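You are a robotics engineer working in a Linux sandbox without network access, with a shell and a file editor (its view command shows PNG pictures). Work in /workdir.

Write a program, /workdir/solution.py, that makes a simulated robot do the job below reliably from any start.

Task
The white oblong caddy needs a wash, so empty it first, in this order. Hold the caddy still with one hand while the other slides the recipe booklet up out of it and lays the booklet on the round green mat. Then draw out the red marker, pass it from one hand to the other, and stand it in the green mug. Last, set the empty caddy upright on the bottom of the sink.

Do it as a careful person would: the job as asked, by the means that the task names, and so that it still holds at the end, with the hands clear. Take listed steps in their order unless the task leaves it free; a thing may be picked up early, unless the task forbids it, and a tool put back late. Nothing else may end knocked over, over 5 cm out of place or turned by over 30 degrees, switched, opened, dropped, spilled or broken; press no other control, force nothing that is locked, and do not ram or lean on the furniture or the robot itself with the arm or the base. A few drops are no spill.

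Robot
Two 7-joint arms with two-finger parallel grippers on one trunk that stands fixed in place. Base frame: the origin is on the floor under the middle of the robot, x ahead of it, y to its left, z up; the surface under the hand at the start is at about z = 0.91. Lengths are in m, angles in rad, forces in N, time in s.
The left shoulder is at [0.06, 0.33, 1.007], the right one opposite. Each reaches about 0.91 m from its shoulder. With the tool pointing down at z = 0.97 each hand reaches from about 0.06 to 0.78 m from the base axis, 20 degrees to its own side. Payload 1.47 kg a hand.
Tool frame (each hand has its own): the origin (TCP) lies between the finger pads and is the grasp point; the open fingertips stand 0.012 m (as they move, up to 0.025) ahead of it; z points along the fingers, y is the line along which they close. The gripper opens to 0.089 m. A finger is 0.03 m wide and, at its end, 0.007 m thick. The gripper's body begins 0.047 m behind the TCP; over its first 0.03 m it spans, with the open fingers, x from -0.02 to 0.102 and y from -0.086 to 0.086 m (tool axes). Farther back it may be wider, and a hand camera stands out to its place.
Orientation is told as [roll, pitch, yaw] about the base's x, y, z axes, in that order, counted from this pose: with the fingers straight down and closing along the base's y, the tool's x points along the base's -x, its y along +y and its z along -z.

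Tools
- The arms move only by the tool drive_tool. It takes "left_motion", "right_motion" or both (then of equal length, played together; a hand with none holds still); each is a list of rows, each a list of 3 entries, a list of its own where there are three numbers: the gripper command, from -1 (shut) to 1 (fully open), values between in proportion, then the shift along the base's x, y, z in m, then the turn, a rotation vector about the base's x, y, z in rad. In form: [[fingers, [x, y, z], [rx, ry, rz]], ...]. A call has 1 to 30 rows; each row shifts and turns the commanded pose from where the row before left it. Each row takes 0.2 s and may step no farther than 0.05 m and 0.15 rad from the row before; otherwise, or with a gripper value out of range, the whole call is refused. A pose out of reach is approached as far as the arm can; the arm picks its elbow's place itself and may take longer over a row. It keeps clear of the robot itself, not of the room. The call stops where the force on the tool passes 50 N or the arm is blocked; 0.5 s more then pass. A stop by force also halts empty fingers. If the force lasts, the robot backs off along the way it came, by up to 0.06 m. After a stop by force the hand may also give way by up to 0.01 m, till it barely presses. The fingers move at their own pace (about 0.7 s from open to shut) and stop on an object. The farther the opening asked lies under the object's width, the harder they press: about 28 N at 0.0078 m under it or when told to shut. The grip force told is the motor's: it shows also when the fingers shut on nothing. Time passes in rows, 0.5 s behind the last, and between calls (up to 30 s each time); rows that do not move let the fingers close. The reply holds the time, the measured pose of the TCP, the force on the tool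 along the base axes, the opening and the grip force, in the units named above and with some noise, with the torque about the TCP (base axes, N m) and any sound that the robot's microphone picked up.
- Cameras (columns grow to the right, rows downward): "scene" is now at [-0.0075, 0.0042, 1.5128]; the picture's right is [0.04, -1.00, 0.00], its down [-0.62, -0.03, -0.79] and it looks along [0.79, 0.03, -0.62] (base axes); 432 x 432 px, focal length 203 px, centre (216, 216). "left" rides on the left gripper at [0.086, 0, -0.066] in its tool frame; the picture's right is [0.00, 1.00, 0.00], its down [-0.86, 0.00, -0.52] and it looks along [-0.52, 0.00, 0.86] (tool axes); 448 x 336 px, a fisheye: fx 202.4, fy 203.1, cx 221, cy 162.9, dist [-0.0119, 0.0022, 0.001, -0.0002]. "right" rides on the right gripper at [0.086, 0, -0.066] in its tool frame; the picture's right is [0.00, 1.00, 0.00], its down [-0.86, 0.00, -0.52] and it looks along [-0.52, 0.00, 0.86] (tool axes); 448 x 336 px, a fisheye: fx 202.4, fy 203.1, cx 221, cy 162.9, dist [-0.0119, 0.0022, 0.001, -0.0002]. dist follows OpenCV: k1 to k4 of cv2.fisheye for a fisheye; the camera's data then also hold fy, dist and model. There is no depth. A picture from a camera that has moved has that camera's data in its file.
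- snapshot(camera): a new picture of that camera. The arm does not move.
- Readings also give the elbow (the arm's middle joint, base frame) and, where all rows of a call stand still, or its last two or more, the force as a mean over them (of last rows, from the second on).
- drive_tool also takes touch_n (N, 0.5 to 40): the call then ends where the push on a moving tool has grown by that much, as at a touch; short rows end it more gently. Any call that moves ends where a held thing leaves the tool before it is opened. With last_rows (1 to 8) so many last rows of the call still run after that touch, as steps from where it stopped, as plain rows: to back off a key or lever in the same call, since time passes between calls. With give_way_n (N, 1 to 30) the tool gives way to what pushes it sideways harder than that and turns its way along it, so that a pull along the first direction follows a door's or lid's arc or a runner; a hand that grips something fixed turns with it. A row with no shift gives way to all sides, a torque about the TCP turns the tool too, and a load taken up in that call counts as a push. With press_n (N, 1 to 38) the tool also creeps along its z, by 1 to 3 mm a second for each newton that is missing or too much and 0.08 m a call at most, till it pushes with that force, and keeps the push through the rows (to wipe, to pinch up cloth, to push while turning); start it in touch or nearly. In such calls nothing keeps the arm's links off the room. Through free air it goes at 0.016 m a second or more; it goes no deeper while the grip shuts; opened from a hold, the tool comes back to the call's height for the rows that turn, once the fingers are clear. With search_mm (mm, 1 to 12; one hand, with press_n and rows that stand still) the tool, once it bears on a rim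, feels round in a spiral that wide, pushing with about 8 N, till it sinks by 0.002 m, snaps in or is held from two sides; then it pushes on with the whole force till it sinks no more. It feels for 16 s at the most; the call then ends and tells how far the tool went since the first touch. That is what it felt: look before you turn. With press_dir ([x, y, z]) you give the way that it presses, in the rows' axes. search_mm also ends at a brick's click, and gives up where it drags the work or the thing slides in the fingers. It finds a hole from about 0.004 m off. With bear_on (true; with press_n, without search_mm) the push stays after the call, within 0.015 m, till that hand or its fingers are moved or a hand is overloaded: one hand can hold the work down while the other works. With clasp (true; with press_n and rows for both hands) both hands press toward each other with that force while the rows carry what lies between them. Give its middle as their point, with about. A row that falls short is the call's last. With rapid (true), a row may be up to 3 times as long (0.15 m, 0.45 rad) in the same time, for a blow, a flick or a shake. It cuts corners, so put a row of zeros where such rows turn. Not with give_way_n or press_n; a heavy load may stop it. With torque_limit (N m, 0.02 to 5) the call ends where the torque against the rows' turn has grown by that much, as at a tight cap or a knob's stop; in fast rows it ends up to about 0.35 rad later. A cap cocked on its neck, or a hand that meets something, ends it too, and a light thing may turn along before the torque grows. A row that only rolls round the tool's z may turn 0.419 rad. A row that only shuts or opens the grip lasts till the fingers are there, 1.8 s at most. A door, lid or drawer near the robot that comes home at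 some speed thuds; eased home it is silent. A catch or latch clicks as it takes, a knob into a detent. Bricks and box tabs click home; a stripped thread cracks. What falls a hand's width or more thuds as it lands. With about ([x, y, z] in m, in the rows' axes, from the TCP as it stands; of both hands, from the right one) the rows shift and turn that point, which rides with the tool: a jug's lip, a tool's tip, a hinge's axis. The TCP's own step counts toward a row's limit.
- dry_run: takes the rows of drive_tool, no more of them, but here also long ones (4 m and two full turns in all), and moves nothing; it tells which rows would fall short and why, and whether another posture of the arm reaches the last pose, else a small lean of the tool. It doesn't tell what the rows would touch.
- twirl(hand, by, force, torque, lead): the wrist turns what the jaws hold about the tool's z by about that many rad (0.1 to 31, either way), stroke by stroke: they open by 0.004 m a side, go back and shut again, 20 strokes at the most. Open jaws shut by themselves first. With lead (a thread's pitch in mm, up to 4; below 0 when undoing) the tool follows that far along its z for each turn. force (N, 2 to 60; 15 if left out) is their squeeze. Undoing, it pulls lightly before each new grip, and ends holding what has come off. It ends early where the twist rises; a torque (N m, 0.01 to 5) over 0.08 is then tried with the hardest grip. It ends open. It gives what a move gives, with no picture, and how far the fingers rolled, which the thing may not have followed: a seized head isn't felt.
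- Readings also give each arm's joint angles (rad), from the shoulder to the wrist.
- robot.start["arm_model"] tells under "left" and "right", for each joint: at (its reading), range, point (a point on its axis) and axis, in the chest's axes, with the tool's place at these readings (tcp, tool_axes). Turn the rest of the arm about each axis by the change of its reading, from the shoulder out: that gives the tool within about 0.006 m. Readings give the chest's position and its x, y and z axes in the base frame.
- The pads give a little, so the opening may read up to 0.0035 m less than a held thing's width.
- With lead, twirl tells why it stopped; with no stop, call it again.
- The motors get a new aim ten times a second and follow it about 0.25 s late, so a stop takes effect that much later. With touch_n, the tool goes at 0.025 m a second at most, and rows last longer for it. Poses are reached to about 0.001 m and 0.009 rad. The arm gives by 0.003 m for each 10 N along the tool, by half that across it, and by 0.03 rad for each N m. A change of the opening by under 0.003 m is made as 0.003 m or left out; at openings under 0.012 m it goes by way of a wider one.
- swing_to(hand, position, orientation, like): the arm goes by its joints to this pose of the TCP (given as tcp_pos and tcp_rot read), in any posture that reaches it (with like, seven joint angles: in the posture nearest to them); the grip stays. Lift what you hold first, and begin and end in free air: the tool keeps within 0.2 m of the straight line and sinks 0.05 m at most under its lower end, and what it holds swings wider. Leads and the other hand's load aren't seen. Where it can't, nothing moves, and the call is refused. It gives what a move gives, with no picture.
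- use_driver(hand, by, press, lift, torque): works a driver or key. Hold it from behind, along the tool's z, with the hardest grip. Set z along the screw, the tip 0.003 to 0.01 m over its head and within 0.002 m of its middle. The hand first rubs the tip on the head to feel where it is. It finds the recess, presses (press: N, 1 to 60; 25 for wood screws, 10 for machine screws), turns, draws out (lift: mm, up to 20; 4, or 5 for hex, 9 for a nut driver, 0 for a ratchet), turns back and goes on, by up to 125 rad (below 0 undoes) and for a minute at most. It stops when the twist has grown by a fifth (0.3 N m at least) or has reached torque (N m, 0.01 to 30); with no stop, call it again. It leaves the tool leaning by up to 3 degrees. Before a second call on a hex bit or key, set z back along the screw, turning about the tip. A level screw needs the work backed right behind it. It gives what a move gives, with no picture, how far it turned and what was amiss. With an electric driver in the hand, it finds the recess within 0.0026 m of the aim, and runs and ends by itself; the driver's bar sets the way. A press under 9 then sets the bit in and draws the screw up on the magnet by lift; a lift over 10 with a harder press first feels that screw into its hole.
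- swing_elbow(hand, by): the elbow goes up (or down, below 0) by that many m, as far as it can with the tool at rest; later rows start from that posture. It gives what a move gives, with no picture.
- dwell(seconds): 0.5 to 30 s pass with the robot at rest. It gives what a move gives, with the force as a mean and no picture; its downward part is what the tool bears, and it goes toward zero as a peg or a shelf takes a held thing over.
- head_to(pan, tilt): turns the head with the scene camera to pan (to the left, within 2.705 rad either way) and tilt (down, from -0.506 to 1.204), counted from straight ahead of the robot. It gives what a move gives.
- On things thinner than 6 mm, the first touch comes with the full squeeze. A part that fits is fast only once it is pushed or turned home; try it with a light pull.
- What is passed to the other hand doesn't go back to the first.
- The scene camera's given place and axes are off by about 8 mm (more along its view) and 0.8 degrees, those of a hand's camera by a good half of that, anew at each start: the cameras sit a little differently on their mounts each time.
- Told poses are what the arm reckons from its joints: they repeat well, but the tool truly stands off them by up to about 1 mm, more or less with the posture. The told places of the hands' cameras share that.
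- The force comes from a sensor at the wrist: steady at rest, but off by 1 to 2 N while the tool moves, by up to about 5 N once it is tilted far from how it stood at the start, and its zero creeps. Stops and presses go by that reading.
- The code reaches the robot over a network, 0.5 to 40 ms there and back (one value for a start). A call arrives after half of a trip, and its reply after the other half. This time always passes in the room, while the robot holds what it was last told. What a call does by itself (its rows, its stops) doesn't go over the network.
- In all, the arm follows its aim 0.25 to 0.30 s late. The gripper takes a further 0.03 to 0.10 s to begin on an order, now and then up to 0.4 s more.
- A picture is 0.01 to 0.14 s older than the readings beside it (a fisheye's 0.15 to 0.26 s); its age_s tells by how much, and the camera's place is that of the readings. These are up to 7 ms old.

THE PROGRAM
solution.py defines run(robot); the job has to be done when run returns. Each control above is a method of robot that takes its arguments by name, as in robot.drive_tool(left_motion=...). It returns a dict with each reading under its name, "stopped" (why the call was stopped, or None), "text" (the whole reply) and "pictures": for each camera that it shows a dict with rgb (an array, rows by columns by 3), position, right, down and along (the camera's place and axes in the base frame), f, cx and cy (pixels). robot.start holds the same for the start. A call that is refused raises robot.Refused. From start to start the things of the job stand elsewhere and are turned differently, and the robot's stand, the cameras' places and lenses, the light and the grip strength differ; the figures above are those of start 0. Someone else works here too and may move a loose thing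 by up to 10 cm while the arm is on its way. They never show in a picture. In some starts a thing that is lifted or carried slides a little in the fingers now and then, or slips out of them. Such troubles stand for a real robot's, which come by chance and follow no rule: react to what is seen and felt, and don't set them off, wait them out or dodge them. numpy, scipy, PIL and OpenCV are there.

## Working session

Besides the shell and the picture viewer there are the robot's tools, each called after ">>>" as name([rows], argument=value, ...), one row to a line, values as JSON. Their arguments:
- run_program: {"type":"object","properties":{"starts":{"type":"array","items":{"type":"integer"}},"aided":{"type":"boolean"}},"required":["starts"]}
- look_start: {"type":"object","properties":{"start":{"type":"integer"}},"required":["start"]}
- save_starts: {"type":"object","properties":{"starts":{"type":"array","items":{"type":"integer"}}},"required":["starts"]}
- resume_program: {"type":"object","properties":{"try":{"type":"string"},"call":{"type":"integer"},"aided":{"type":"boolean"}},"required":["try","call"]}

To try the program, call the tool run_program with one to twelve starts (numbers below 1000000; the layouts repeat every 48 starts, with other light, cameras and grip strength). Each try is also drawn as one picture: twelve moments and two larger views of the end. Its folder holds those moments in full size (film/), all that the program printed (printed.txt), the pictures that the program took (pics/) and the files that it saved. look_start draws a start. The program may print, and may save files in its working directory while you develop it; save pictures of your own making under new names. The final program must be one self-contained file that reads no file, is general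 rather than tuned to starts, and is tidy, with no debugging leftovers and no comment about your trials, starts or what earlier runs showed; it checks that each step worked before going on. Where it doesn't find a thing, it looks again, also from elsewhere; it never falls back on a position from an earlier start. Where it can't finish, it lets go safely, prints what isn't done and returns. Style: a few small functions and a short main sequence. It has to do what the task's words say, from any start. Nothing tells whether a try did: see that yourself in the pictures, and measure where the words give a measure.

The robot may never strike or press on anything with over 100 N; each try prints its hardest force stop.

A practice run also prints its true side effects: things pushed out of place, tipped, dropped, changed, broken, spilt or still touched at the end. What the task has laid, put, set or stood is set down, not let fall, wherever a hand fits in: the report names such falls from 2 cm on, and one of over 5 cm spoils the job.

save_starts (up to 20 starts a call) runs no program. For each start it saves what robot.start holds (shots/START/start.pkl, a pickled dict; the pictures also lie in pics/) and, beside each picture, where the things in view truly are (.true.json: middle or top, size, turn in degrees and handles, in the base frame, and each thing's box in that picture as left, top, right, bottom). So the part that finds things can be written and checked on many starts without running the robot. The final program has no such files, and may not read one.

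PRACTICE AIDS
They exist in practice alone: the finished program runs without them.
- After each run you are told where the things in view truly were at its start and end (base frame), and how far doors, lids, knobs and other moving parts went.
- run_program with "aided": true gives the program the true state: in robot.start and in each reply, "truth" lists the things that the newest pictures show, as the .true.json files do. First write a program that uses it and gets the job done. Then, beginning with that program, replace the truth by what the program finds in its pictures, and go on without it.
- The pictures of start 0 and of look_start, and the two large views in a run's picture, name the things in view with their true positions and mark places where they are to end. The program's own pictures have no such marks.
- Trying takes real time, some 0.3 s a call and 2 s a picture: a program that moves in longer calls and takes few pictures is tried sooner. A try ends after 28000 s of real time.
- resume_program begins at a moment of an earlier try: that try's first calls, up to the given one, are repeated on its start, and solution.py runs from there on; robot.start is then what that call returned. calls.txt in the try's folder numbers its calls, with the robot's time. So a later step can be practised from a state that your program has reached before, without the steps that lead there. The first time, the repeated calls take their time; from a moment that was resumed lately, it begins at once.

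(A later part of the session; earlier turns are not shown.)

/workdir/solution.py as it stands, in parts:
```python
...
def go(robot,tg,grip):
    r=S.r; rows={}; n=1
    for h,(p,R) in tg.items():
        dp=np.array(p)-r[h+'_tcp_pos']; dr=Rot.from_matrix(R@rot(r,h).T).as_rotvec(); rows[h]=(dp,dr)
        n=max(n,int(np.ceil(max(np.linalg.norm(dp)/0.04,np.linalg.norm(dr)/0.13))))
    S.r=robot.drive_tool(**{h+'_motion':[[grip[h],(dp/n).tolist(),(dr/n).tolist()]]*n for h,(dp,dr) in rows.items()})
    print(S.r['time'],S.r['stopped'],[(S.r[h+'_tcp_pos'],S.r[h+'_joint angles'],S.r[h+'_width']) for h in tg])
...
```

View /workdir/v/a.png

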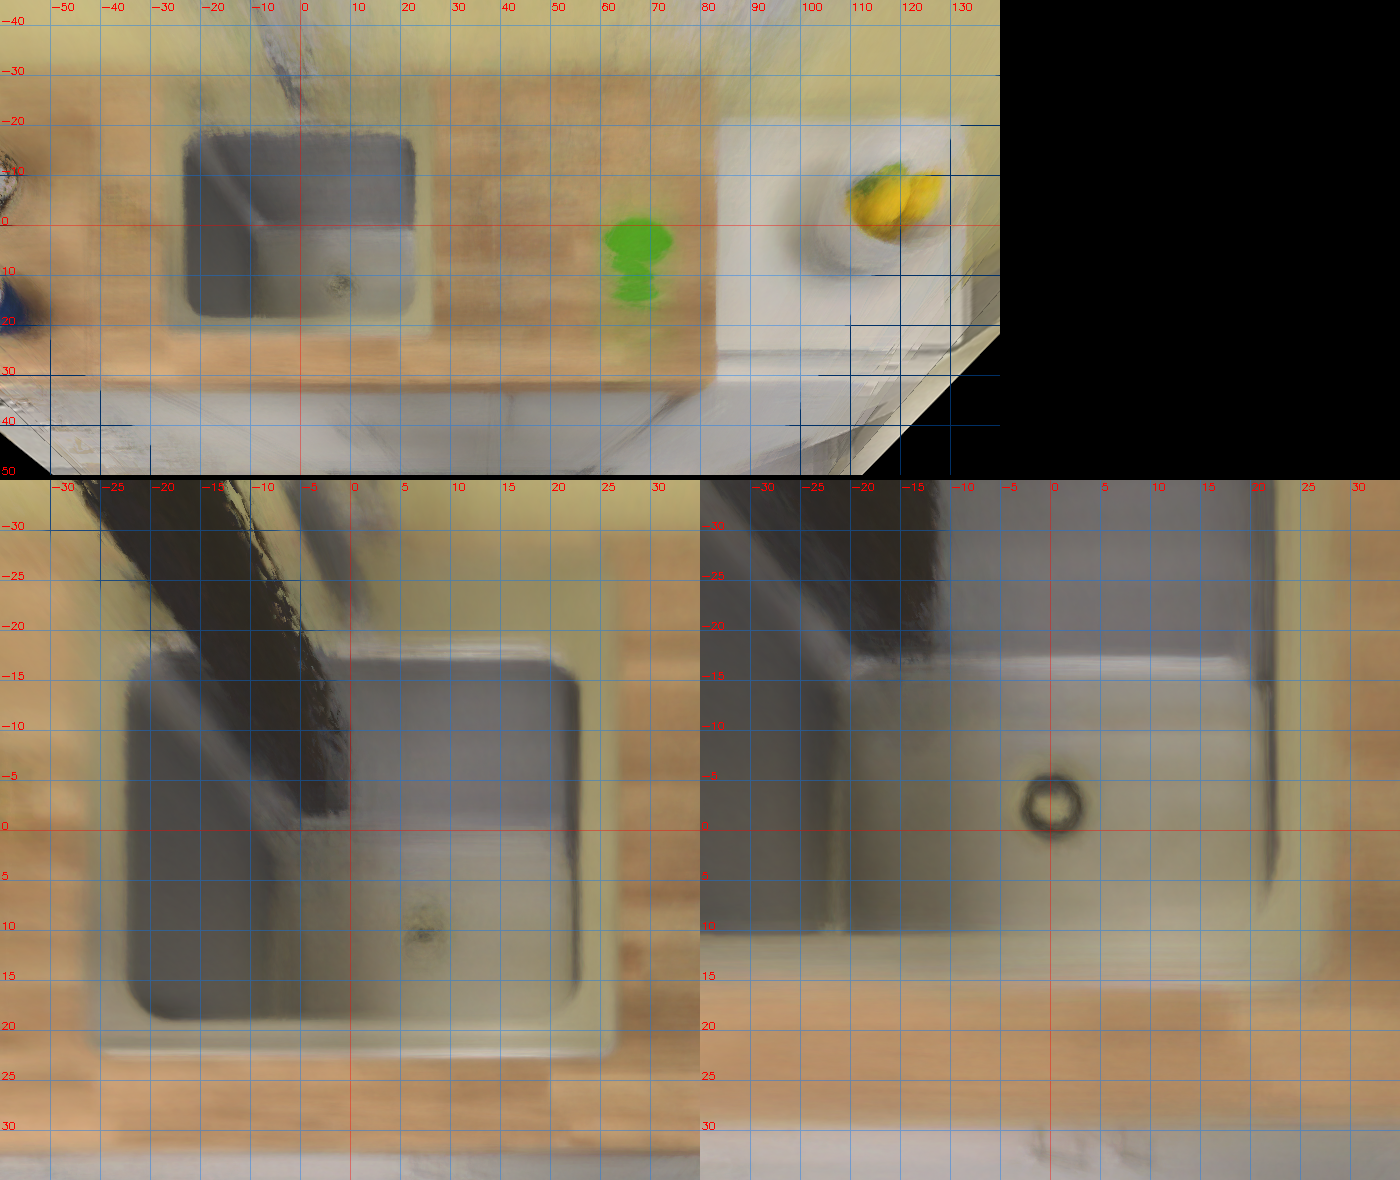

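```bash
mkdir -p /workdir/src; cd /workdir/src; cat > a_head.py <<'E'
"""Empty the caddy (booklet onto the mat, marker into the mug) and set it in the sink.

Things are found by fitting their known shapes to the pictures. Each move is picked from many
ways of doing it by rehearsing them on a model of the arms and of what has been seen.
Poses are 4 x 4 matrices in the base frame; most helpers also take stacks of them.
"""
from collections import namedtuple
from itertools import product

import cv2
import numpy as np
from scipy.spatial.distance import cdist
from scipy.spatial.transform import Rotation


class Trouble(Exception):
    """A step could not be done."""


E
cat > b_geom.py <<'E'
# ---------------------------------------------------------------- poses

X, Y, Z = np.eye(3)
inv = np.linalg.inv


def shift(*xyz):
    pose = np.eye(4)
    pose[:3, 3] = np.hstack(xyz)
    return pose


def turn(axis, degrees):
    pose = np.eye(4)
    pose[:3, :3] = Rotation.from_rotvec(np.radians(degrees) * np.asarray(axis)).as_matrix()
    return pose


def aimed(z, y, at):
    """The frame at a point whose z axis is z and whose y axis is nearest to y."""
    x = np.cross(y, z)
    axes = np.column_stack([x, np.cross(z, x), z])
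    pose = shift(at)
    pose[:3, :3] = axes / np.linalg.norm(axes, axis=0)
    return pose


def placed(pose, points):
    return np.asarray(points) @ pose[..., :3, :3].swapaxes(-1, -2) + pose[..., None, :3, 3]


def step_between(a, b):
    """The shift and the rotation vector, in base axes, that lead from pose a to pose b."""
    spin = Rotation.from_matrix(b[..., :3, :3] @ a[..., :3, :3].swapaxes(-1, -2)).as_rotvec()
    return np.concatenate([b[..., :3, 3] - a[..., :3, 3], spin], -1)


def stepped(pose, step):
    out = pose.copy()
    out[..., :3, :3] = Rotation.from_rotvec(step[..., 3:]).as_matrix() @ pose[..., :3, :3]
    out[..., :3, 3] += step[..., :3]
    return out


def grid(*axes):
    return np.array(list(product(*axes)), float)


def with_radius(points, radius):
    return np.column_stack([points, np.broadcast_to(radius, len(points))])


E
cat > c_things.py <<'E'
# ---------------------------------------------------------------- the things' shapes

TOP, SINK_FLOOR = 0.91, 0.74
CADDY = np.array([0.165, 0.058, 0.094])       # frame: under its middle, y toward the booklet
BOOKLET = np.array([0.105, 0.006, 0.205])     # frame: at its middle
MARKER_LENGTH, CAP_RADIUS = 0.134, 0.0075     # frame: on the cap's end, z toward the tail
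MUG_RADIUS, MUG_HEIGHT, MUG_FLOOR = 0.039, 0.095, 0.007
MAT_RADIUS, MAT_HEIGHT = 0.0895, 0.006
BOWL = np.array([0.346, 0.436])               # the sink's frame lies over its middle
BOOKLET_IN_CADDY = shift(-0.012, 0.024, 0.107) @ turn(X, -11)
MARKER_IN_CADDY = shift(0.0708, -0.0147, 0.1228) @ turn(Y, 212)

BALLS = {
    "caddy": with_radius(grid(np.linspace(-0.075, 0.075, 5), (-0.021, 0.021), (0.008, 0.086)), 0.009),
    "booklet": with_radius(grid(np.linspace(-0.05, 0.05, 4), [0], np.linspace(-0.1, 0.1, 7)), 0.004),
    "marker": with_radius(grid([0], [0], np.linspace(0.007, 0.127, 9)), CAP_RADIUS),
}


# An obstacle is a function that gives the distance of points from it.

def block(pose, size):
    into, half = inv(pose), np.asarray(size) / 2
    return lambda p: np.linalg.norm(np.maximum(abs(placed(into, p)) - half, 0), axis=-1)


def tube(pose, inner, outer, height):
    def distance(p):
        x, y, z = (p - pose[:3, 3]).T
        across = abs(np.hypot(x, y) - (inner + outer) / 2) - (outer - inner) / 2
        return np.hypot(np.maximum(across, 0), np.maximum(z - height, 0))
    return distance


def balls(spheres):
    return lambda p: (cdist(p, spheres[:, :3]) - spheres[:, 3]).min(1)


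def room(sink):
    """The counter with the sink's bowl, the wall, the tap and the robot's own trunk."""
    def counter(p):
        inside = (BOWL / 2 - 0.01 - abs(p[:, :2] - sink[:2, 3])).min(1)
        beside = np.hypot(np.maximum(inside, 0), np.maximum(p[:, 2] - TOP, 0))
        return np.minimum(beside, p[:, 2] - SINK_FLOOR)
    return [counter, lambda p: sink[0, 3] + 0.29 - p[:, 0],
            block(sink @ shift(0.15, 0, 0.295), (0.27, 0.05, 0.17)),
            block(sink @ shift(0.24, -0.025, 0.1), (0.09, 0.16, 0.22)),
            block(shift(-0.04, 0, 1.2), (0.12, 0.12, 1.0))]


def obstacle(name, pose):
    if name == "mug":
        body = tube(pose, MUG_RADIUS - 0.005, MUG_RADIUS + 0.001, MUG_HEIGHT)
        handle = tube(pose, MUG_RADIUS, 2 * MUG_RADIUS, MUG_HEIGHT - 0.008)
        return lambda p: np.minimum(body(p), handle(p))
    if name == "mat":
        return tube(pose, -MAT_RADIUS, MAT_RADIUS, MAT_HEIGHT)
    if name == "caddy":
        return block(pose @ shift(0, 0, CADDY[2] / 2), CADDY)
    if name == "booklet":
        return block(pose, BOOKLET)
    return balls(with_radius(placed(pose, BALLS[name][:, :3]), CAP_RADIUS))


E
cat > d_arm.py <<'E'
# ---------------------------------------------------------------- the arms' model

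OPEN = 0.089
NO_LOAD = np.zeros((0, 4))
HAND_BODY = np.vstack([
    with_radius(grid((-0.006, 0.016), np.linspace(-0.04, 0.04, 5), [-0.061]), 0.016),
    with_radius(grid([0.003], (-0.022, 0.022), [-0.09]), 0.037),
    with_radius(grid([0], (-0.012, 0.012), (-0.125, -0.16)), 0.041),
    with_radius(grid([0], [0], (-0.21, -0.255)), 0.045),
    [[0.093, 0, -0.078, 0.024], [0.06, 0, -0.1, 0.013]]])


def tip_ahead(width):
    """How far the fingertips stand ahead of the TCP; they swing on links."""
    return np.sqrt(0.055 ** 2 - (width / 2 - 0.009) ** 2) - 0.030


def hand_balls(width):
    """Balls (x, y, z, radius) that fill the hand, in the tool frame."""
    half, tip = width / 2, tip_ahead(width)
    pad = grid((-0.011, 0, 0.011), [half + 0.0045], tip - np.array([0.004, 0.017, 0.031]))
    link = np.linspace([0, half + 0.013, tip - 0.045], [0, 0.053 + 0.56 * half, -0.04 - half / 2], 3)
    finger = np.vstack([with_radius(pad, 0.005), with_radius(link, 0.012)])
    return np.vstack([finger, finger * [1, -1, 1, 1], HAND_BODY])


def dread(gap, scale):
    """A cost that grows as a gap closes, and is infinite once it has."""
    return np.where(gap > 0, (scale / (np.maximum(gap, 0) + scale / 3)) ** 2, np.inf)


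class Arm:
    """Kinematics and outline of one arm; q is a stack of joint angles."""
    RADII = np.array([0.07, 0.07, 0.085, 0.065, 0.06, 0.06, 0.06, 0.06, 0.048, 0.048, 0.05])

    def __init__(self, side, start):
        model, chest = start["arm_model"][side], shift(start["chest position"])
        chest[:3, :3] = np.transpose(start["chest axes"])
        self.side, self.zero, self.limits = side, np.array(model["at"]), np.array(model["range"])
        self.points = placed(chest, model["point"])
        axes = np.array(model["axis"]) @ chest[:3, :3].T
        self.axes = axes / np.linalg.norm(axes, axis=1, keepdims=True)
        self.tool = chest @ aimed(model["tool_axes"][2], model["tool_axes"][1], model["tcp"])
        self.twists = np.zeros((7, 4, 4))
        self.twists[:, :3, :3] = np.cross(np.eye(3), self.axes[:, None])
        self.twists[:, :3, 3] = np.cross(self.points, self.axes)
        self.opening, self.load = OPEN, NO_LOAD
        self.read(start)

    def read(self, reply):
        self.q = np.array(reply[self.side + "_joint angles"])
        self.width = reply[self.side + "_width"]
        self.pose = shift(reply[self.side + "_tcp_pos"])
        self.pose[:3, :3] = Rotation.from_euler("xyz", reply[self.side + "_tcp_rot"]).as_matrix() * [-1, 1, -1]

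    def chain(self, q):
        """Points on the joints' axes, the axes, and the tool's pose."""
        angle = (q - self.zero)[..., None, None]
        links = np.eye(4) + np.sin(angle) * self.twists + (1 - np.cos(angle)) * (self.twists @ self.twists)
        for j in range(1, 7):
            links[:, j] = links[:, j - 1] @ links[:, j]
        points = (links[..., :3, :3] @ self.points[..., None])[..., 0] + links[..., :3, 3]
        return points, (links[..., :3, :3] @ self.axes[..., None])[..., 0], links[:, 6] @ self.tool

    def toward(self, q, goal, rounds=2, damping=1e-5):
        """Least joint motion toward the goal poses, as the robot makes it, and what is left to go."""
        for _ in range(rounds):
            points, axes, tool = self.chain(q)
            jacobian = np.concatenate([np.cross(axes, tool[:, None, :3, 3] - points), axes], 2)
            error = step_between(tool, goal)
            normal = jacobian.swapaxes(1, 2) @ jacobian + damping * np.eye(6)
            change = (jacobian @ np.linalg.solve(normal, error[..., None]))[..., 0]
            q = q + change / np.maximum(1, abs(change).max(1, keepdims=True) / 0.5)
        return q, np.linalg.norm(error, axis=1)

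    def outline(self, q, width, load=NO_LOAD):
        """Centres and radii of the balls that fill the arm, the hand and what it holds."""
        points, axes, tool = self.chain(q)
        shoulder, elbow, wrist = points[:, 1], points[:, 3], points[:, 4]
        forearm = axes[:, 4] * np.sum((elbow - wrist) * axes[:, 4], 1, keepdims=True)
        links = [shoulder + t * (elbow - shoulder) for t in (0.4, 0.7, 1)]
        links += [wrist + t * forearm for t in (0.9, 0.72, 0.54, 0.36, 0.2)]
        links += [wrist + t * axes[:, 5] for t in (-0.04, 0.04, 0)]
        hand = np.vstack([hand_balls(width), load])
        return (np.concatenate([np.stack(links, 1), placed(tool, hand[:, :3])], 1),
                np.concatenate([self.RADII, hand[:, 3]]))

    def spheres(self, q=None, width=None):
        centres, radii = self.outline((self.q if q is None else q)[None], width or self.width, self.load)
        return with_radius(centres[0], radii)

    def strain(self, q, width, load, obstacles, margin):
        """Cost of postures: nearness to obstacles, to itself, to joint ends and to full stretch."""
        centres, radii = self.outline(q, width, load)
        flat, links = centres.reshape(-1, 3), len(self.RADII)
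        padded = radii + 0.008 * (np.arange(len(radii)) < links)
        cost = sum(dread((o(flat).reshape(len(q), -1) - padded).min(1) - margin, 0.012) for o in obstacles)
        own = np.linalg.norm(centres[:, links:, None] - centres[:, None, :6], axis=-1)
        cost += dread((own - radii[links:, None] - radii[:6]).min((1, 2)), 0.012)
        cost += dread(np.minimum(q - self.limits[:, 0], self.limits[:, 1] - q) - 0.1, 0.15).sum(1)
        return cost + dread(q[:, 3] - 0.6, 0.12) + 20 * np.maximum(1.22 - centres[:, 2, 2], 0) ** 2 * 3


E
cat > e_plan.py <<'E'
# ---------------------------------------------------------------- planning

# One straight piece of a move, for each way of doing it: end poses, opening, load and obstacles.
Leg = namedtuple("Leg", "poses width load obstacles")
SEEDS = grid([0], [0], [0], [1.6], (-1.3, 0, 1.3), [1.3], (-2, 0, 2))


def follow(arm, q, poses, leg, margin):
    """Rehearse paths (steps x ways of poses) from postures q; give their costs and end postures."""
    q, cost = q.copy(), np.zeros(len(q))
    for goal in poses:
        live = np.flatnonzero(np.isfinite(cost))
        if not len(live):
            break
        moved, miss = arm.toward(q[live], goal[live], 3)
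        strain = arm.strain(moved, leg.width, leg.load, leg.obstacles, margin)
        strain[(miss > 0.004) | (abs(moved - q[live]).max(1) > 0.6)] = np.inf
        q[live], cost[live] = moved, np.maximum(cost[live], strain)
    return cost, q


def rehearse(arm, q, legs, ways):
    """Cost of running through the legs from postures q, and the postures after each leg."""
    total, postures, here = np.zeros(len(q)), [], legs[0].poses[ways]
    for leg in legs:
        live = np.flatnonzero(np.isfinite(total))
        q = q.copy()
        if len(live):
            step = step_between(here[live], leg.poses[ways[live]])
            count = int(np.linalg.norm(step[:, :3], axis=1).max() / 0.02) + 1
            poses = [stepped(here[live], step * (k + 1) / count) for k in range(count)]
            cost, q[live] = follow(arm, q[live], poses, leg, 0.001)
            total[live] += cost
        here = leg.poses[ways]
        postures.append(q)
    return total, np.stack(postures, 1)


def rank(arm, legs, bias=0):
    """The ways that can be done, best first: their indices, costs and postures."""
    goals = legs[0].poses
    near = np.linalg.norm(placed(goals, [[0, 0, -0.247]])[:, 0] - arm.points[1], axis=1) < 0.72
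    ways = np.repeat(np.flatnonzero(near), len(SEEDS))
    if not len(ways):
        return ways, np.zeros(0), np.zeros((0, len(legs), 7))
    q = np.tile(SEEDS, (near.sum(), 1))
    heading = goals[ways, :3, 3] - 0.2 * goals[ways, :3, 2] - arm.points[1]
    q[:, 0] = np.arctan2(heading[:, 1], heading[:, 0]) * arm.axes[0, 2]
    q, miss = arm.toward(q, goals[ways], 16, 1e-3)
    q = (q + np.pi) % (2 * np.pi) - np.pi
    keep = np.flatnonzero(miss < 0.01)
    keep = keep[np.unique(np.column_stack([ways, np.round(q[:, 4:] / 1.2)])[keep], axis=0, return_index=True)[1]]
    cost, postures = rehearse(arm, q[keep], legs, ways[keep])
    cost += np.broadcast_to(bias, len(goals))[ways[keep]]
    order = np.argsort(cost)[:np.isfinite(cost).sum()]
    return ways[keep][order], cost[order], postures[order]


def routes(arm, goals, rng):
    """Joint paths (steps x routes) from the present posture to the goals, arching up at random."""
    ends = [np.broadcast_to(arm.q, goals.shape), goals]
    wild = rng.uniform(0, 1, (len(goals), 1)) ** 2
    bends = []
    for q in ends:
        rise = np.zeros((len(q), 6))
        rise[:, :3] = wild * rng.normal([-0.1, 0, 0.2], 0.12, (len(q), 3))
        lifted = arm.toward(q, stepped(arm.chain(q)[2], rise), 2, 1e-2)[0]
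        bends.append(lifted + wild * rng.normal(0, 0.25, q.shape))
    t = np.linspace(0, 1, 37)[1:, None, None]
    return (1 - t) ** 3 * ends[0] + 3 * t * (1 - t) * ((1 - t) * bends[0] + t * bends[1]) + t ** 3 * ends[1]


def plan(arm, legs, rng, bias=0, outlook=None):
    """Choose a way and a free path to its first pose. outlook(way, postures) prices what follows."""
    ways, cost, postures = rank(arm, legs, bias)
    extra = np.broadcast_to(bias, len(legs[0].poses)).astype(float)
    if outlook:
        firsts = np.sort(np.unique(ways, return_index=True)[1])[:30]
        later = np.full(len(extra), np.inf)
        later[ways[firsts]] = [outlook(ways[k], postures[k]) for k in firsts]
        cost, extra = cost + later[ways], extra + later
    cost = cost + 0.15 * np.linalg.norm(postures[:, 0] - arm.q, axis=1)
    order = np.argsort(cost)[:np.isfinite(cost).sum()]
    best, result = np.inf, None
    for attempt in range(4 if len(order) else 0):
        picks = np.resize(order[:12 * (attempt + 1)], 144)
        joints = routes(arm, postures[picks, 0], rng)
        poses = np.array([arm.chain(q)[2] for q in joints])
        poses[-1] = legs[0].poses[ways[picks]]
        total, q = follow(arm, np.tile(arm.q, (len(picks), 1)), poses, legs[0], 0.006)
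        total += 0.15 * np.linalg.norm(np.diff(joints, axis=0), axis=2).sum(0) + extra[ways[picks]]
        live = np.flatnonzero(np.isfinite(total))
        total[live] += rehearse(arm, q[live], legs, ways[picks[live]])[0]
        k = np.argmin(total)
        if total[k] < best:
            best, result = total[k], (ways[picks[k]], poses[:, k])
        if best < cost[order[0]] + 3:
            break
    return result


E
cat > f_ways.py <<'E'
# ---------------------------------------------------------------- ways to grip and to set down

def both_rolls(grips):
    return np.array([grip @ turn(Z, roll) for grip in grips for roll in (0, 180)])


def slanted(degrees, x, z):
    """A grip at (x, 0, z) that closes along y and comes from above, leaning toward +x."""
    return shift(x, 0, z) @ turn(Y, 180 + degrees)


HOLDS = both_rolls(slanted(end * lean, end * x, z) for end in (1, -1) for lean in (10, 25, 40, 55, 70)
                   for x, z in ((0.062, 0.06), (0.062, 0.08)))
CARRIES = both_rolls(slanted(lean, 0.0005 * lean, 0.075) for lean in (-40, -20, 0, 20, 40))
BOOKLET_GRIPS = both_rolls(
    [slanted(lean, x, 0.092) for lean in (-30, -15, 0, 15, 30) for x in (-0.03, 0, 0.03)]
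    + [slanted(side * lean, side * 0.04, z) for side in (1, -1) for lean in (45, 60, 75, 90) for z in (0.065, 0.085)])
CAP_GRIPS = both_rolls(turn(Z, about) @ shift(0, 0, 0.01 - 0.004 * np.sin(np.radians(lean))) @ turn(Y, lean) @ shift(0, 0, -0.015)
                       for about in range(0, 360, 30) for lean in (15, 35, 55))
RECEIVE_DEPTHS = (0.04, 0.044, 0.048, 0.052, 0.056)
RECEIVES = np.array([turn(Z, about) @ shift(0, 0, depth) @ turn(Y, -58) @ shift(0, 0, -0.011)
                     for about in range(0, 360, 30) for depth in RECEIVE_DEPTHS])


def back(distance):
    return shift(0, 0, -distance)


E
cd ..; cat > off1.py <<'E'
import pickle,time,sys
src=''.join(open('src/'+f).read() for f in ['a_head.py','b_geom.py','c_things.py','d_arm.py','e_plan.py','f_ways.py'])
exec(src)
np.set_printoptions(precision=3,suppress=True,linewidth=170)
ALL=pickle.load(open('all.pkl','rb'))
def truth(s):
    T=ALL[s];c=T['white recipe caddy'];W={}
    W['caddy']=shift(c['centre'][:2],TOP)@turn(Z,c['yaw'])
    W['booklet']=W['caddy']@BOOKLET_IN_CADDY;W['marker']=W['caddy']@MARKER_IN_CADDY
    W['mat']=shift(T['green trivet_goal']['top'][:2],TOP)
    if 'mug_goal' in T: W['mug']=shift(T['mug_goal']['top'][:2],TOP)
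    else:
        m=T['mug'];a=np.radians(m['yaw']);W['mug']=shift(np.array(m['centre'][:2])-0.018*np.array([np.cos(a),np.sin(a)]),TOP)
    return W,shift(T['sink bowl inside_goal']['top'][:2],TOP)
if __name__=='__main__':
  for s in range(48):
    d=pickle.load(open(f'shots/{s}/start.pkl','rb'));L,R=Arm('left',d),Arm('right',d)
    W,sink=truth(s);t0=time.time()
    ob=lambda *but:room(sink)+[obstacle(n,p) for n,p in W.items() if n not in but]
    H=W['caddy']@HOLDS
    tall=block(W['booklet']@shift(0,0,0.06),BOOKLET+[0,0,0.12])
    ll=[Leg(H@back(0.08),OPEN,NO_LOAD,ob()),Leg(H,OPEN,NO_LOAD,ob('booklet')+[tall])]
    w,c,p=rank(L,ll)
    G=W['booklet']@BOOKLET_GRIPS
    up=shift(W['booklet'][:3,2]*0.115)
    rl=[Leg(G@back(0.07),0.05,NO_LOAD,ob()),Leg(G,0.05,NO_LOAD,ob()),Leg(up@G,0.006,NO_LOAD,ob('booklet'))]
    w2,c2,p2=rank(R,rl)
    best=(np.inf,)
    for k in np.sort(np.unique(w,return_index=True)[1])[:30]:
        o=[balls(L.spheres(p[k,1],0.058))]
        sel=np.arange(min(len(w2),80))
        if not len(sel): break
        cc,_=rehearse(R,p2[sel,0],[l._replace(obstacles=l.obstacles+o) for l in rl],w2[sel])
        j=np.argmin(cc)
        if c[k]+cc[j]<best[0]: best=(round(c[k]+cc[j],1),round(c[k],1),w[k],w2[j])
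    K=W['caddy']@CARRIES
    w3,c3,_=rank(L,[Leg(K@back(0.07),OPEN,NO_LOAD,ob('booklet','marker')),Leg(K,OPEN,NO_LOAD,ob('booklet','marker')),Leg(shift(0,0,0.05)@K,0.058,NO_LOAD,ob('booklet','marker','caddy'))])
    M=W['marker']@CAP_GRIPS
    w4,c4,_=rank(L,[Leg(M@back(0.06),0.04,NO_LOAD,ob('booklet')),Leg(M,0.04,NO_LOAD,ob('booklet')),Leg(shift(-W['marker'][:3,2]*0.13)@M,0.015,NO_LOAD,ob('booklet','marker'))])
    print(s,W['caddy'][:2,3],ALL[s]['white recipe caddy']['yaw'],'hold',len(set(w)),c[:1],'book',len(set(w2)),c2[:1],'pair',*best,'carry',c3[:1],'mark',c4[:1],f'{time.time()-t0:.1f}s',flush=True)
E
python3 off1.py
```

```text
0 [ 0.771 -0.155] -107.0 hold 0 [] book 0 [] pair inf carry [] mark [] 0.1s
1 [0.457 0.006] 119.0 hold 12 [1.76] book 60 [0.615] pair 2.4 1.8 15 13 carry [0.807] mark [1.733] 1.5s
2 [ 0.422 -0.107] -106.0 hold 12 [1.142] book 29 [0.647] pair 1.8 1.1 37 22 carry [0.846] mark [2.113] 1.2s
3 [0.351 0.011] 174.0 hold 8 [2.959] book 36 [0.62] pair 3.6 3.0 11 12 carry [0.843] mark [1.772] 0.9s
4 [ 0.375 -0.069] -41.0 hold 12 [1.524] book 42 [0.801] pair 2.4 1.5 30 5 carry [0.863] mark [2.139] 1.0s
5 [ 0.397 -0.026] -58.0 hold 12 [1.556] book 22 [0.783] pair 2.4 1.6 30 40 carry [0.838] mark [2.124] 0.8s
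6 [ 0.58  -0.086] 126.0 hold 12 [1.494] book 50 [0.644] pair 2.2 1.5 16 18 carry [0.876] mark [2.255] 1.1s
7 [ 0.719 -0.059] 125.0 hold 11 [1.303] book 14 [1.016] pair 2.9 1.3 16 32 carry [1.746] mark [2.819] 0.4s
8 [ 0.544 -0.115] -61.0 hold 12 [1.281] book 8 [1.127] pair inf carry [0.863] mark [] 0.3s
9 [0.557 0.035] -41.0 hold 12 [1.4] book 4 [2.243] pair inf carry [0.853] mark [2.297] 0.2s
10 [ 0.476 -0.157] 112.0 hold 12 [1.445] book 60 [0.635] pair 2.1 1.4 18 18 carry [0.844] mark [1.921] 1.6sTraceback (most recent call last):
  File "/workdir/off1.py", line 18, in <module>
    W,sink=truth(s);t0=time.time()
           ~~~~~^^^
  File "/workdir/off1.py", line 13, in truth
    m=T['mug'];a=np.radians(m['yaw']);W['mug']=shift(np.array(m['centre'][:2])-0.018*np.array([np.cos(a),np.sin(a)]),TOP)
      ~^^^^^^^
KeyError: 'mug'
```

```bash
cd /workdir; python3 - <<'E'
import re
s=open('off1.py').read()
s=s.replace("    else:\n        m=T['mug']","    elif 'mug' not in T: W['mug']=shift(c['centre'][0]+0.22,c['centre'][1]-0.02,TOP)\n    else:\n        m=T['mug']")
open('off1.py','w').write(s)
E
python3 off1.py
```

```text
0 [ 0.771 -0.155] -107.0 hold 0 [] book 0 [] pair inf carry [] mark [] 0.0s
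1 [0.457 0.006] 119.0 hold 12 [1.76] book 60 [0.615] pair 2.4 1.8 15 13 carry [0.807] mark [1.733] 1.3s
2 [ 0.422 -0.107] -106.0 hold 12 [1.142] book 29 [0.647] pair 1.8 1.1 37 22 carry [0.846] mark [2.113] 1.2s
3 [0.351 0.011] 174.0 hold 8 [2.959] book 36 [0.62] pair 3.6 3.0 11 12 carry [0.843] mark [1.772] 0.9s
4 [ 0.375 -0.069] -41.0 hold 12 [1.524] book 42 [0.801] pair 2.4 1.5 30 5 carry [0.863] mark [2.139] 1.1s
5 [ 0.397 -0.026] -58.0 hold 12 [1.556] book 22 [0.783] pair 2.4 1.6 30 40 carry [0.838] mark [2.124] 0.8s
6 [ 0.58  -0.086] 126.0 hold 12 [1.494] book 50 [0.644] pair 2.2 1.5 16 18 carry [0.876] mark [2.255] 1.0s
7 [ 0.719 -0.059] 125.0 hold 11 [1.303] book 14 [1.016] pair 2.9 1.3 16 32 carry [1.746] mark [2.819] 0.4s
8 [ 0.544 -0.115] -61.0 hold 12 [1.281] book 8 [1.127] pair inf carry [0.863] mark [] 0.2s
9 [0.557 0.035] -41.0 hold 12 [1.4] book 4 [2.243] pair inf carry [0.853] mark [2.297] 0.2s
10 [ 0.476 -0.157] 112.0 hold 12 [1.445] book 60 [0.635] pair 2.1 1.4 18 18 carry [0.844] mark [1.921] 1.5s
11 [0.561 0.011] -118.0 hold 16 [1.391] book 18 [0.701] pair 2.1 1.4 30 32 carry [0.912] mark [2.17] 1.2s
12 [ 0.734 -0.147] 8.0 hold 10 [1.316] book 18 [0.656] pair 2.4 1.4 37 1 carry [] mark [] 0.3s
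13 [ 0.414 -0.04 ] -164.0 hold 6 [2.094] book 31 [0.61] pair 2.7 2.1 11 14 carry [0.861] mark [1.788] 0.6s
14 [0.424 0.081] 10.0 hold 10 [1.372] book 14 [0.773] pair 3.4 1.7 34 5 carry [0.888] mark [1.903] 0.4s
15 [ 0.53  -0.015] 159.0 hold 12 [1.579] book 35 [0.655] pair 2.3 1.6 18 18 carry [0.849] mark [1.764] 0.8s
16 [ 0.756 -0.047] 87.0 hold 0 [] book 12 [2.074] pair inf carry [] mark [] 0.1s
17 [ 0.668 -0.107] 118.0 hold 12 [1.291] book 32 [0.759] pair 2.1 1.3 16 24 carry [1.73] mark [2.459] 0.9s
18 [ 0.447 -0.059] 122.0 hold 12 [1.71] book 60 [0.627] pair 2.4 1.7 15 13 carry [0.822] mark [1.74] 1.7s
19 [0.459 0.005] -122.0 hold 22 [1.242] book 26 [0.635] pair 1.9 1.2 30 28 carry [0.805] mark [1.747] 1.8s
20 [ 0.5  -0.05] -109.0 hold 13 [1.175] book 22 [0.671] pair 1.9 1.2 37 28 carry [0.864] mark [2.129] 1.2s
21 [ 0.402 -0.118] -7.0 hold 10 [1.381] book 25 [0.65] pair 2.1 1.4 30 15 carry [0.907] mark [2.205] 0.6s
22 [ 0.438 -0.116] -144.0 hold 8 [2.219] book 31 [0.617] pair 3.0 2.2 11 16 carry [0.895] mark [1.855] 0.8s
23 [ 0.55  -0.091] -68.0 hold 12 [1.205] book 4 [1.295] pair 2.5 1.2 39 44 carry [0.876] mark [] 0.5s
24 [0.379 0.006] -9.0 hold 6 [1.455] book 16 [0.772] pair 2.6 1.5 30 9 carry [0.85] mark [1.788] 0.4s
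25 [ 0.538 -0.044] 61.0 hold 9 [1.858] book 34 [0.603] pair 2.5 1.9 15 7 carry [0.897] mark [3.508] 1.3s
26 [0.59  0.026] -179.0 hold 12 [1.511] book 26 [0.666] pair 2.2 1.5 18 24 carry [0.921] mark [1.81] 0.7s
27 [0.534 0.02 ] -1.0 hold 12 [1.252] book 20 [0.682] pair 2.3 1.3 37 1 carry [0.821] mark [2.127] 0.3s
28 [ 0.434 -0.005] 30.0 hold 13 [1.284] book 30 [0.629] pair 2.4 1.6 39 11 carry [0.843] mark [1.816] 0.8s
29 [ 0.619 -0.068] -170.0 hold 12 [1.288] book 19 [0.659] pair 2.0 1.3 16 24 carry [0.962] mark [2.349] 0.5s
30 [0.579 0.051] -1.0 hold 12 [1.247] book 16 [0.689] pair inf carry [0.846] mark [5.792] 0.2s
31 [ 0.6   -0.067] -53.0 hold 12 [1.281] book 4 [1.741] pair inf carry [0.865] mark [] 0.2s
32 [ 0.505 -0.036] -175.0 hold 12 [1.442] book 32 [0.609] pair 2.1 1.4 18 18 carry [0.884] mark [1.766] 0.9s
33 [0.43  0.058] -86.0 hold 15 [1.219] book 19 [0.705] pair 2.0 1.2 37 36 carry [0.798] mark [1.732] 0.9s
34 [0.51  0.098] 1.0 hold 12 [1.342] book 16 [0.763] pair 4.0 1.6 37 49 carry [0.884] mark [2.245] 0.3s
35 [ 0.434 -0.019] -143.0 hold 23 [1.331] book 24 [0.614] pair 2.0 1.3 30 22 carry [0.831] mark [1.762] 1.6s
36 [0.506 0.036] 36.0 hold 11 [1.214] book 27 [0.633] pair 2.0 1.2 39 9 carry [0.841] mark [2.118] 0.7s
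37 [0.454 0.092] -136.0 hold 16 [1.381] book 19 [0.651] pair 2.1 1.4 16 24 carry [0.851] mark [1.769] 1.0s
38 [ 0.373 -0.062] 161.0 hold 6 [2.18] book 47 [0.631] pair 2.8 2.2 11 6 carry [0.814] mark [1.749] 0.7s
39 [ 0.601 -0.142] -98.0 hold 9 [1.519] book 12 [0.746] pair 2.3 1.5 30 40 carry [1.99] mark [] 0.5s
40 [ 0.675 -0.003] -88.0 hold 6 [2.909] book 1 [2.209] pair 5.4 2.9 31 42 carry [1.478] mark [4.1] 0.2s
41 [0.551 0.028] 27.0 hold 12 [1.166] book 24 [0.628] pair 2.0 1.2 37 5 carry [0.858] mark [2.421] 0.5s
42 [0.402 0.018] -94.0 hold 15 [1.215] book 24 [0.67] pair 1.9 1.2 39 28 carry [0.81] mark [1.743] 1.1s
43 [ 0.43  -0.097] -137.0 hold 17 [1.295] book 31 [0.615] pair 2.0 1.3 30 22 carry [0.864] mark [1.807] 1.4s
44 [0.551 0.078] -84.0 hold 15 [1.158] book 10 [0.778] pair 2.0 1.2 34 40 carry [0.875] mark [2.162] 0.6s
45 [ 0.574 -0.079] 128.0 hold 12 [1.557] book 48 [0.64] pair 2.2 1.6 15 18 carry [0.842] mark [2.162] 0.9s
46 [0.482 0.037] 10.0 hold 12 [1.278] book 24 [0.672] pair 2.2 1.4 37 3 carry [0.895] mark [2.269] 0.4s
47 [ 0.431 -0.183] 83.0 hold 12 [1.346] book 60 [0.636] pair 2.0 1.3 16 13 carry [0.877] mark [2.051] 1.4s
```

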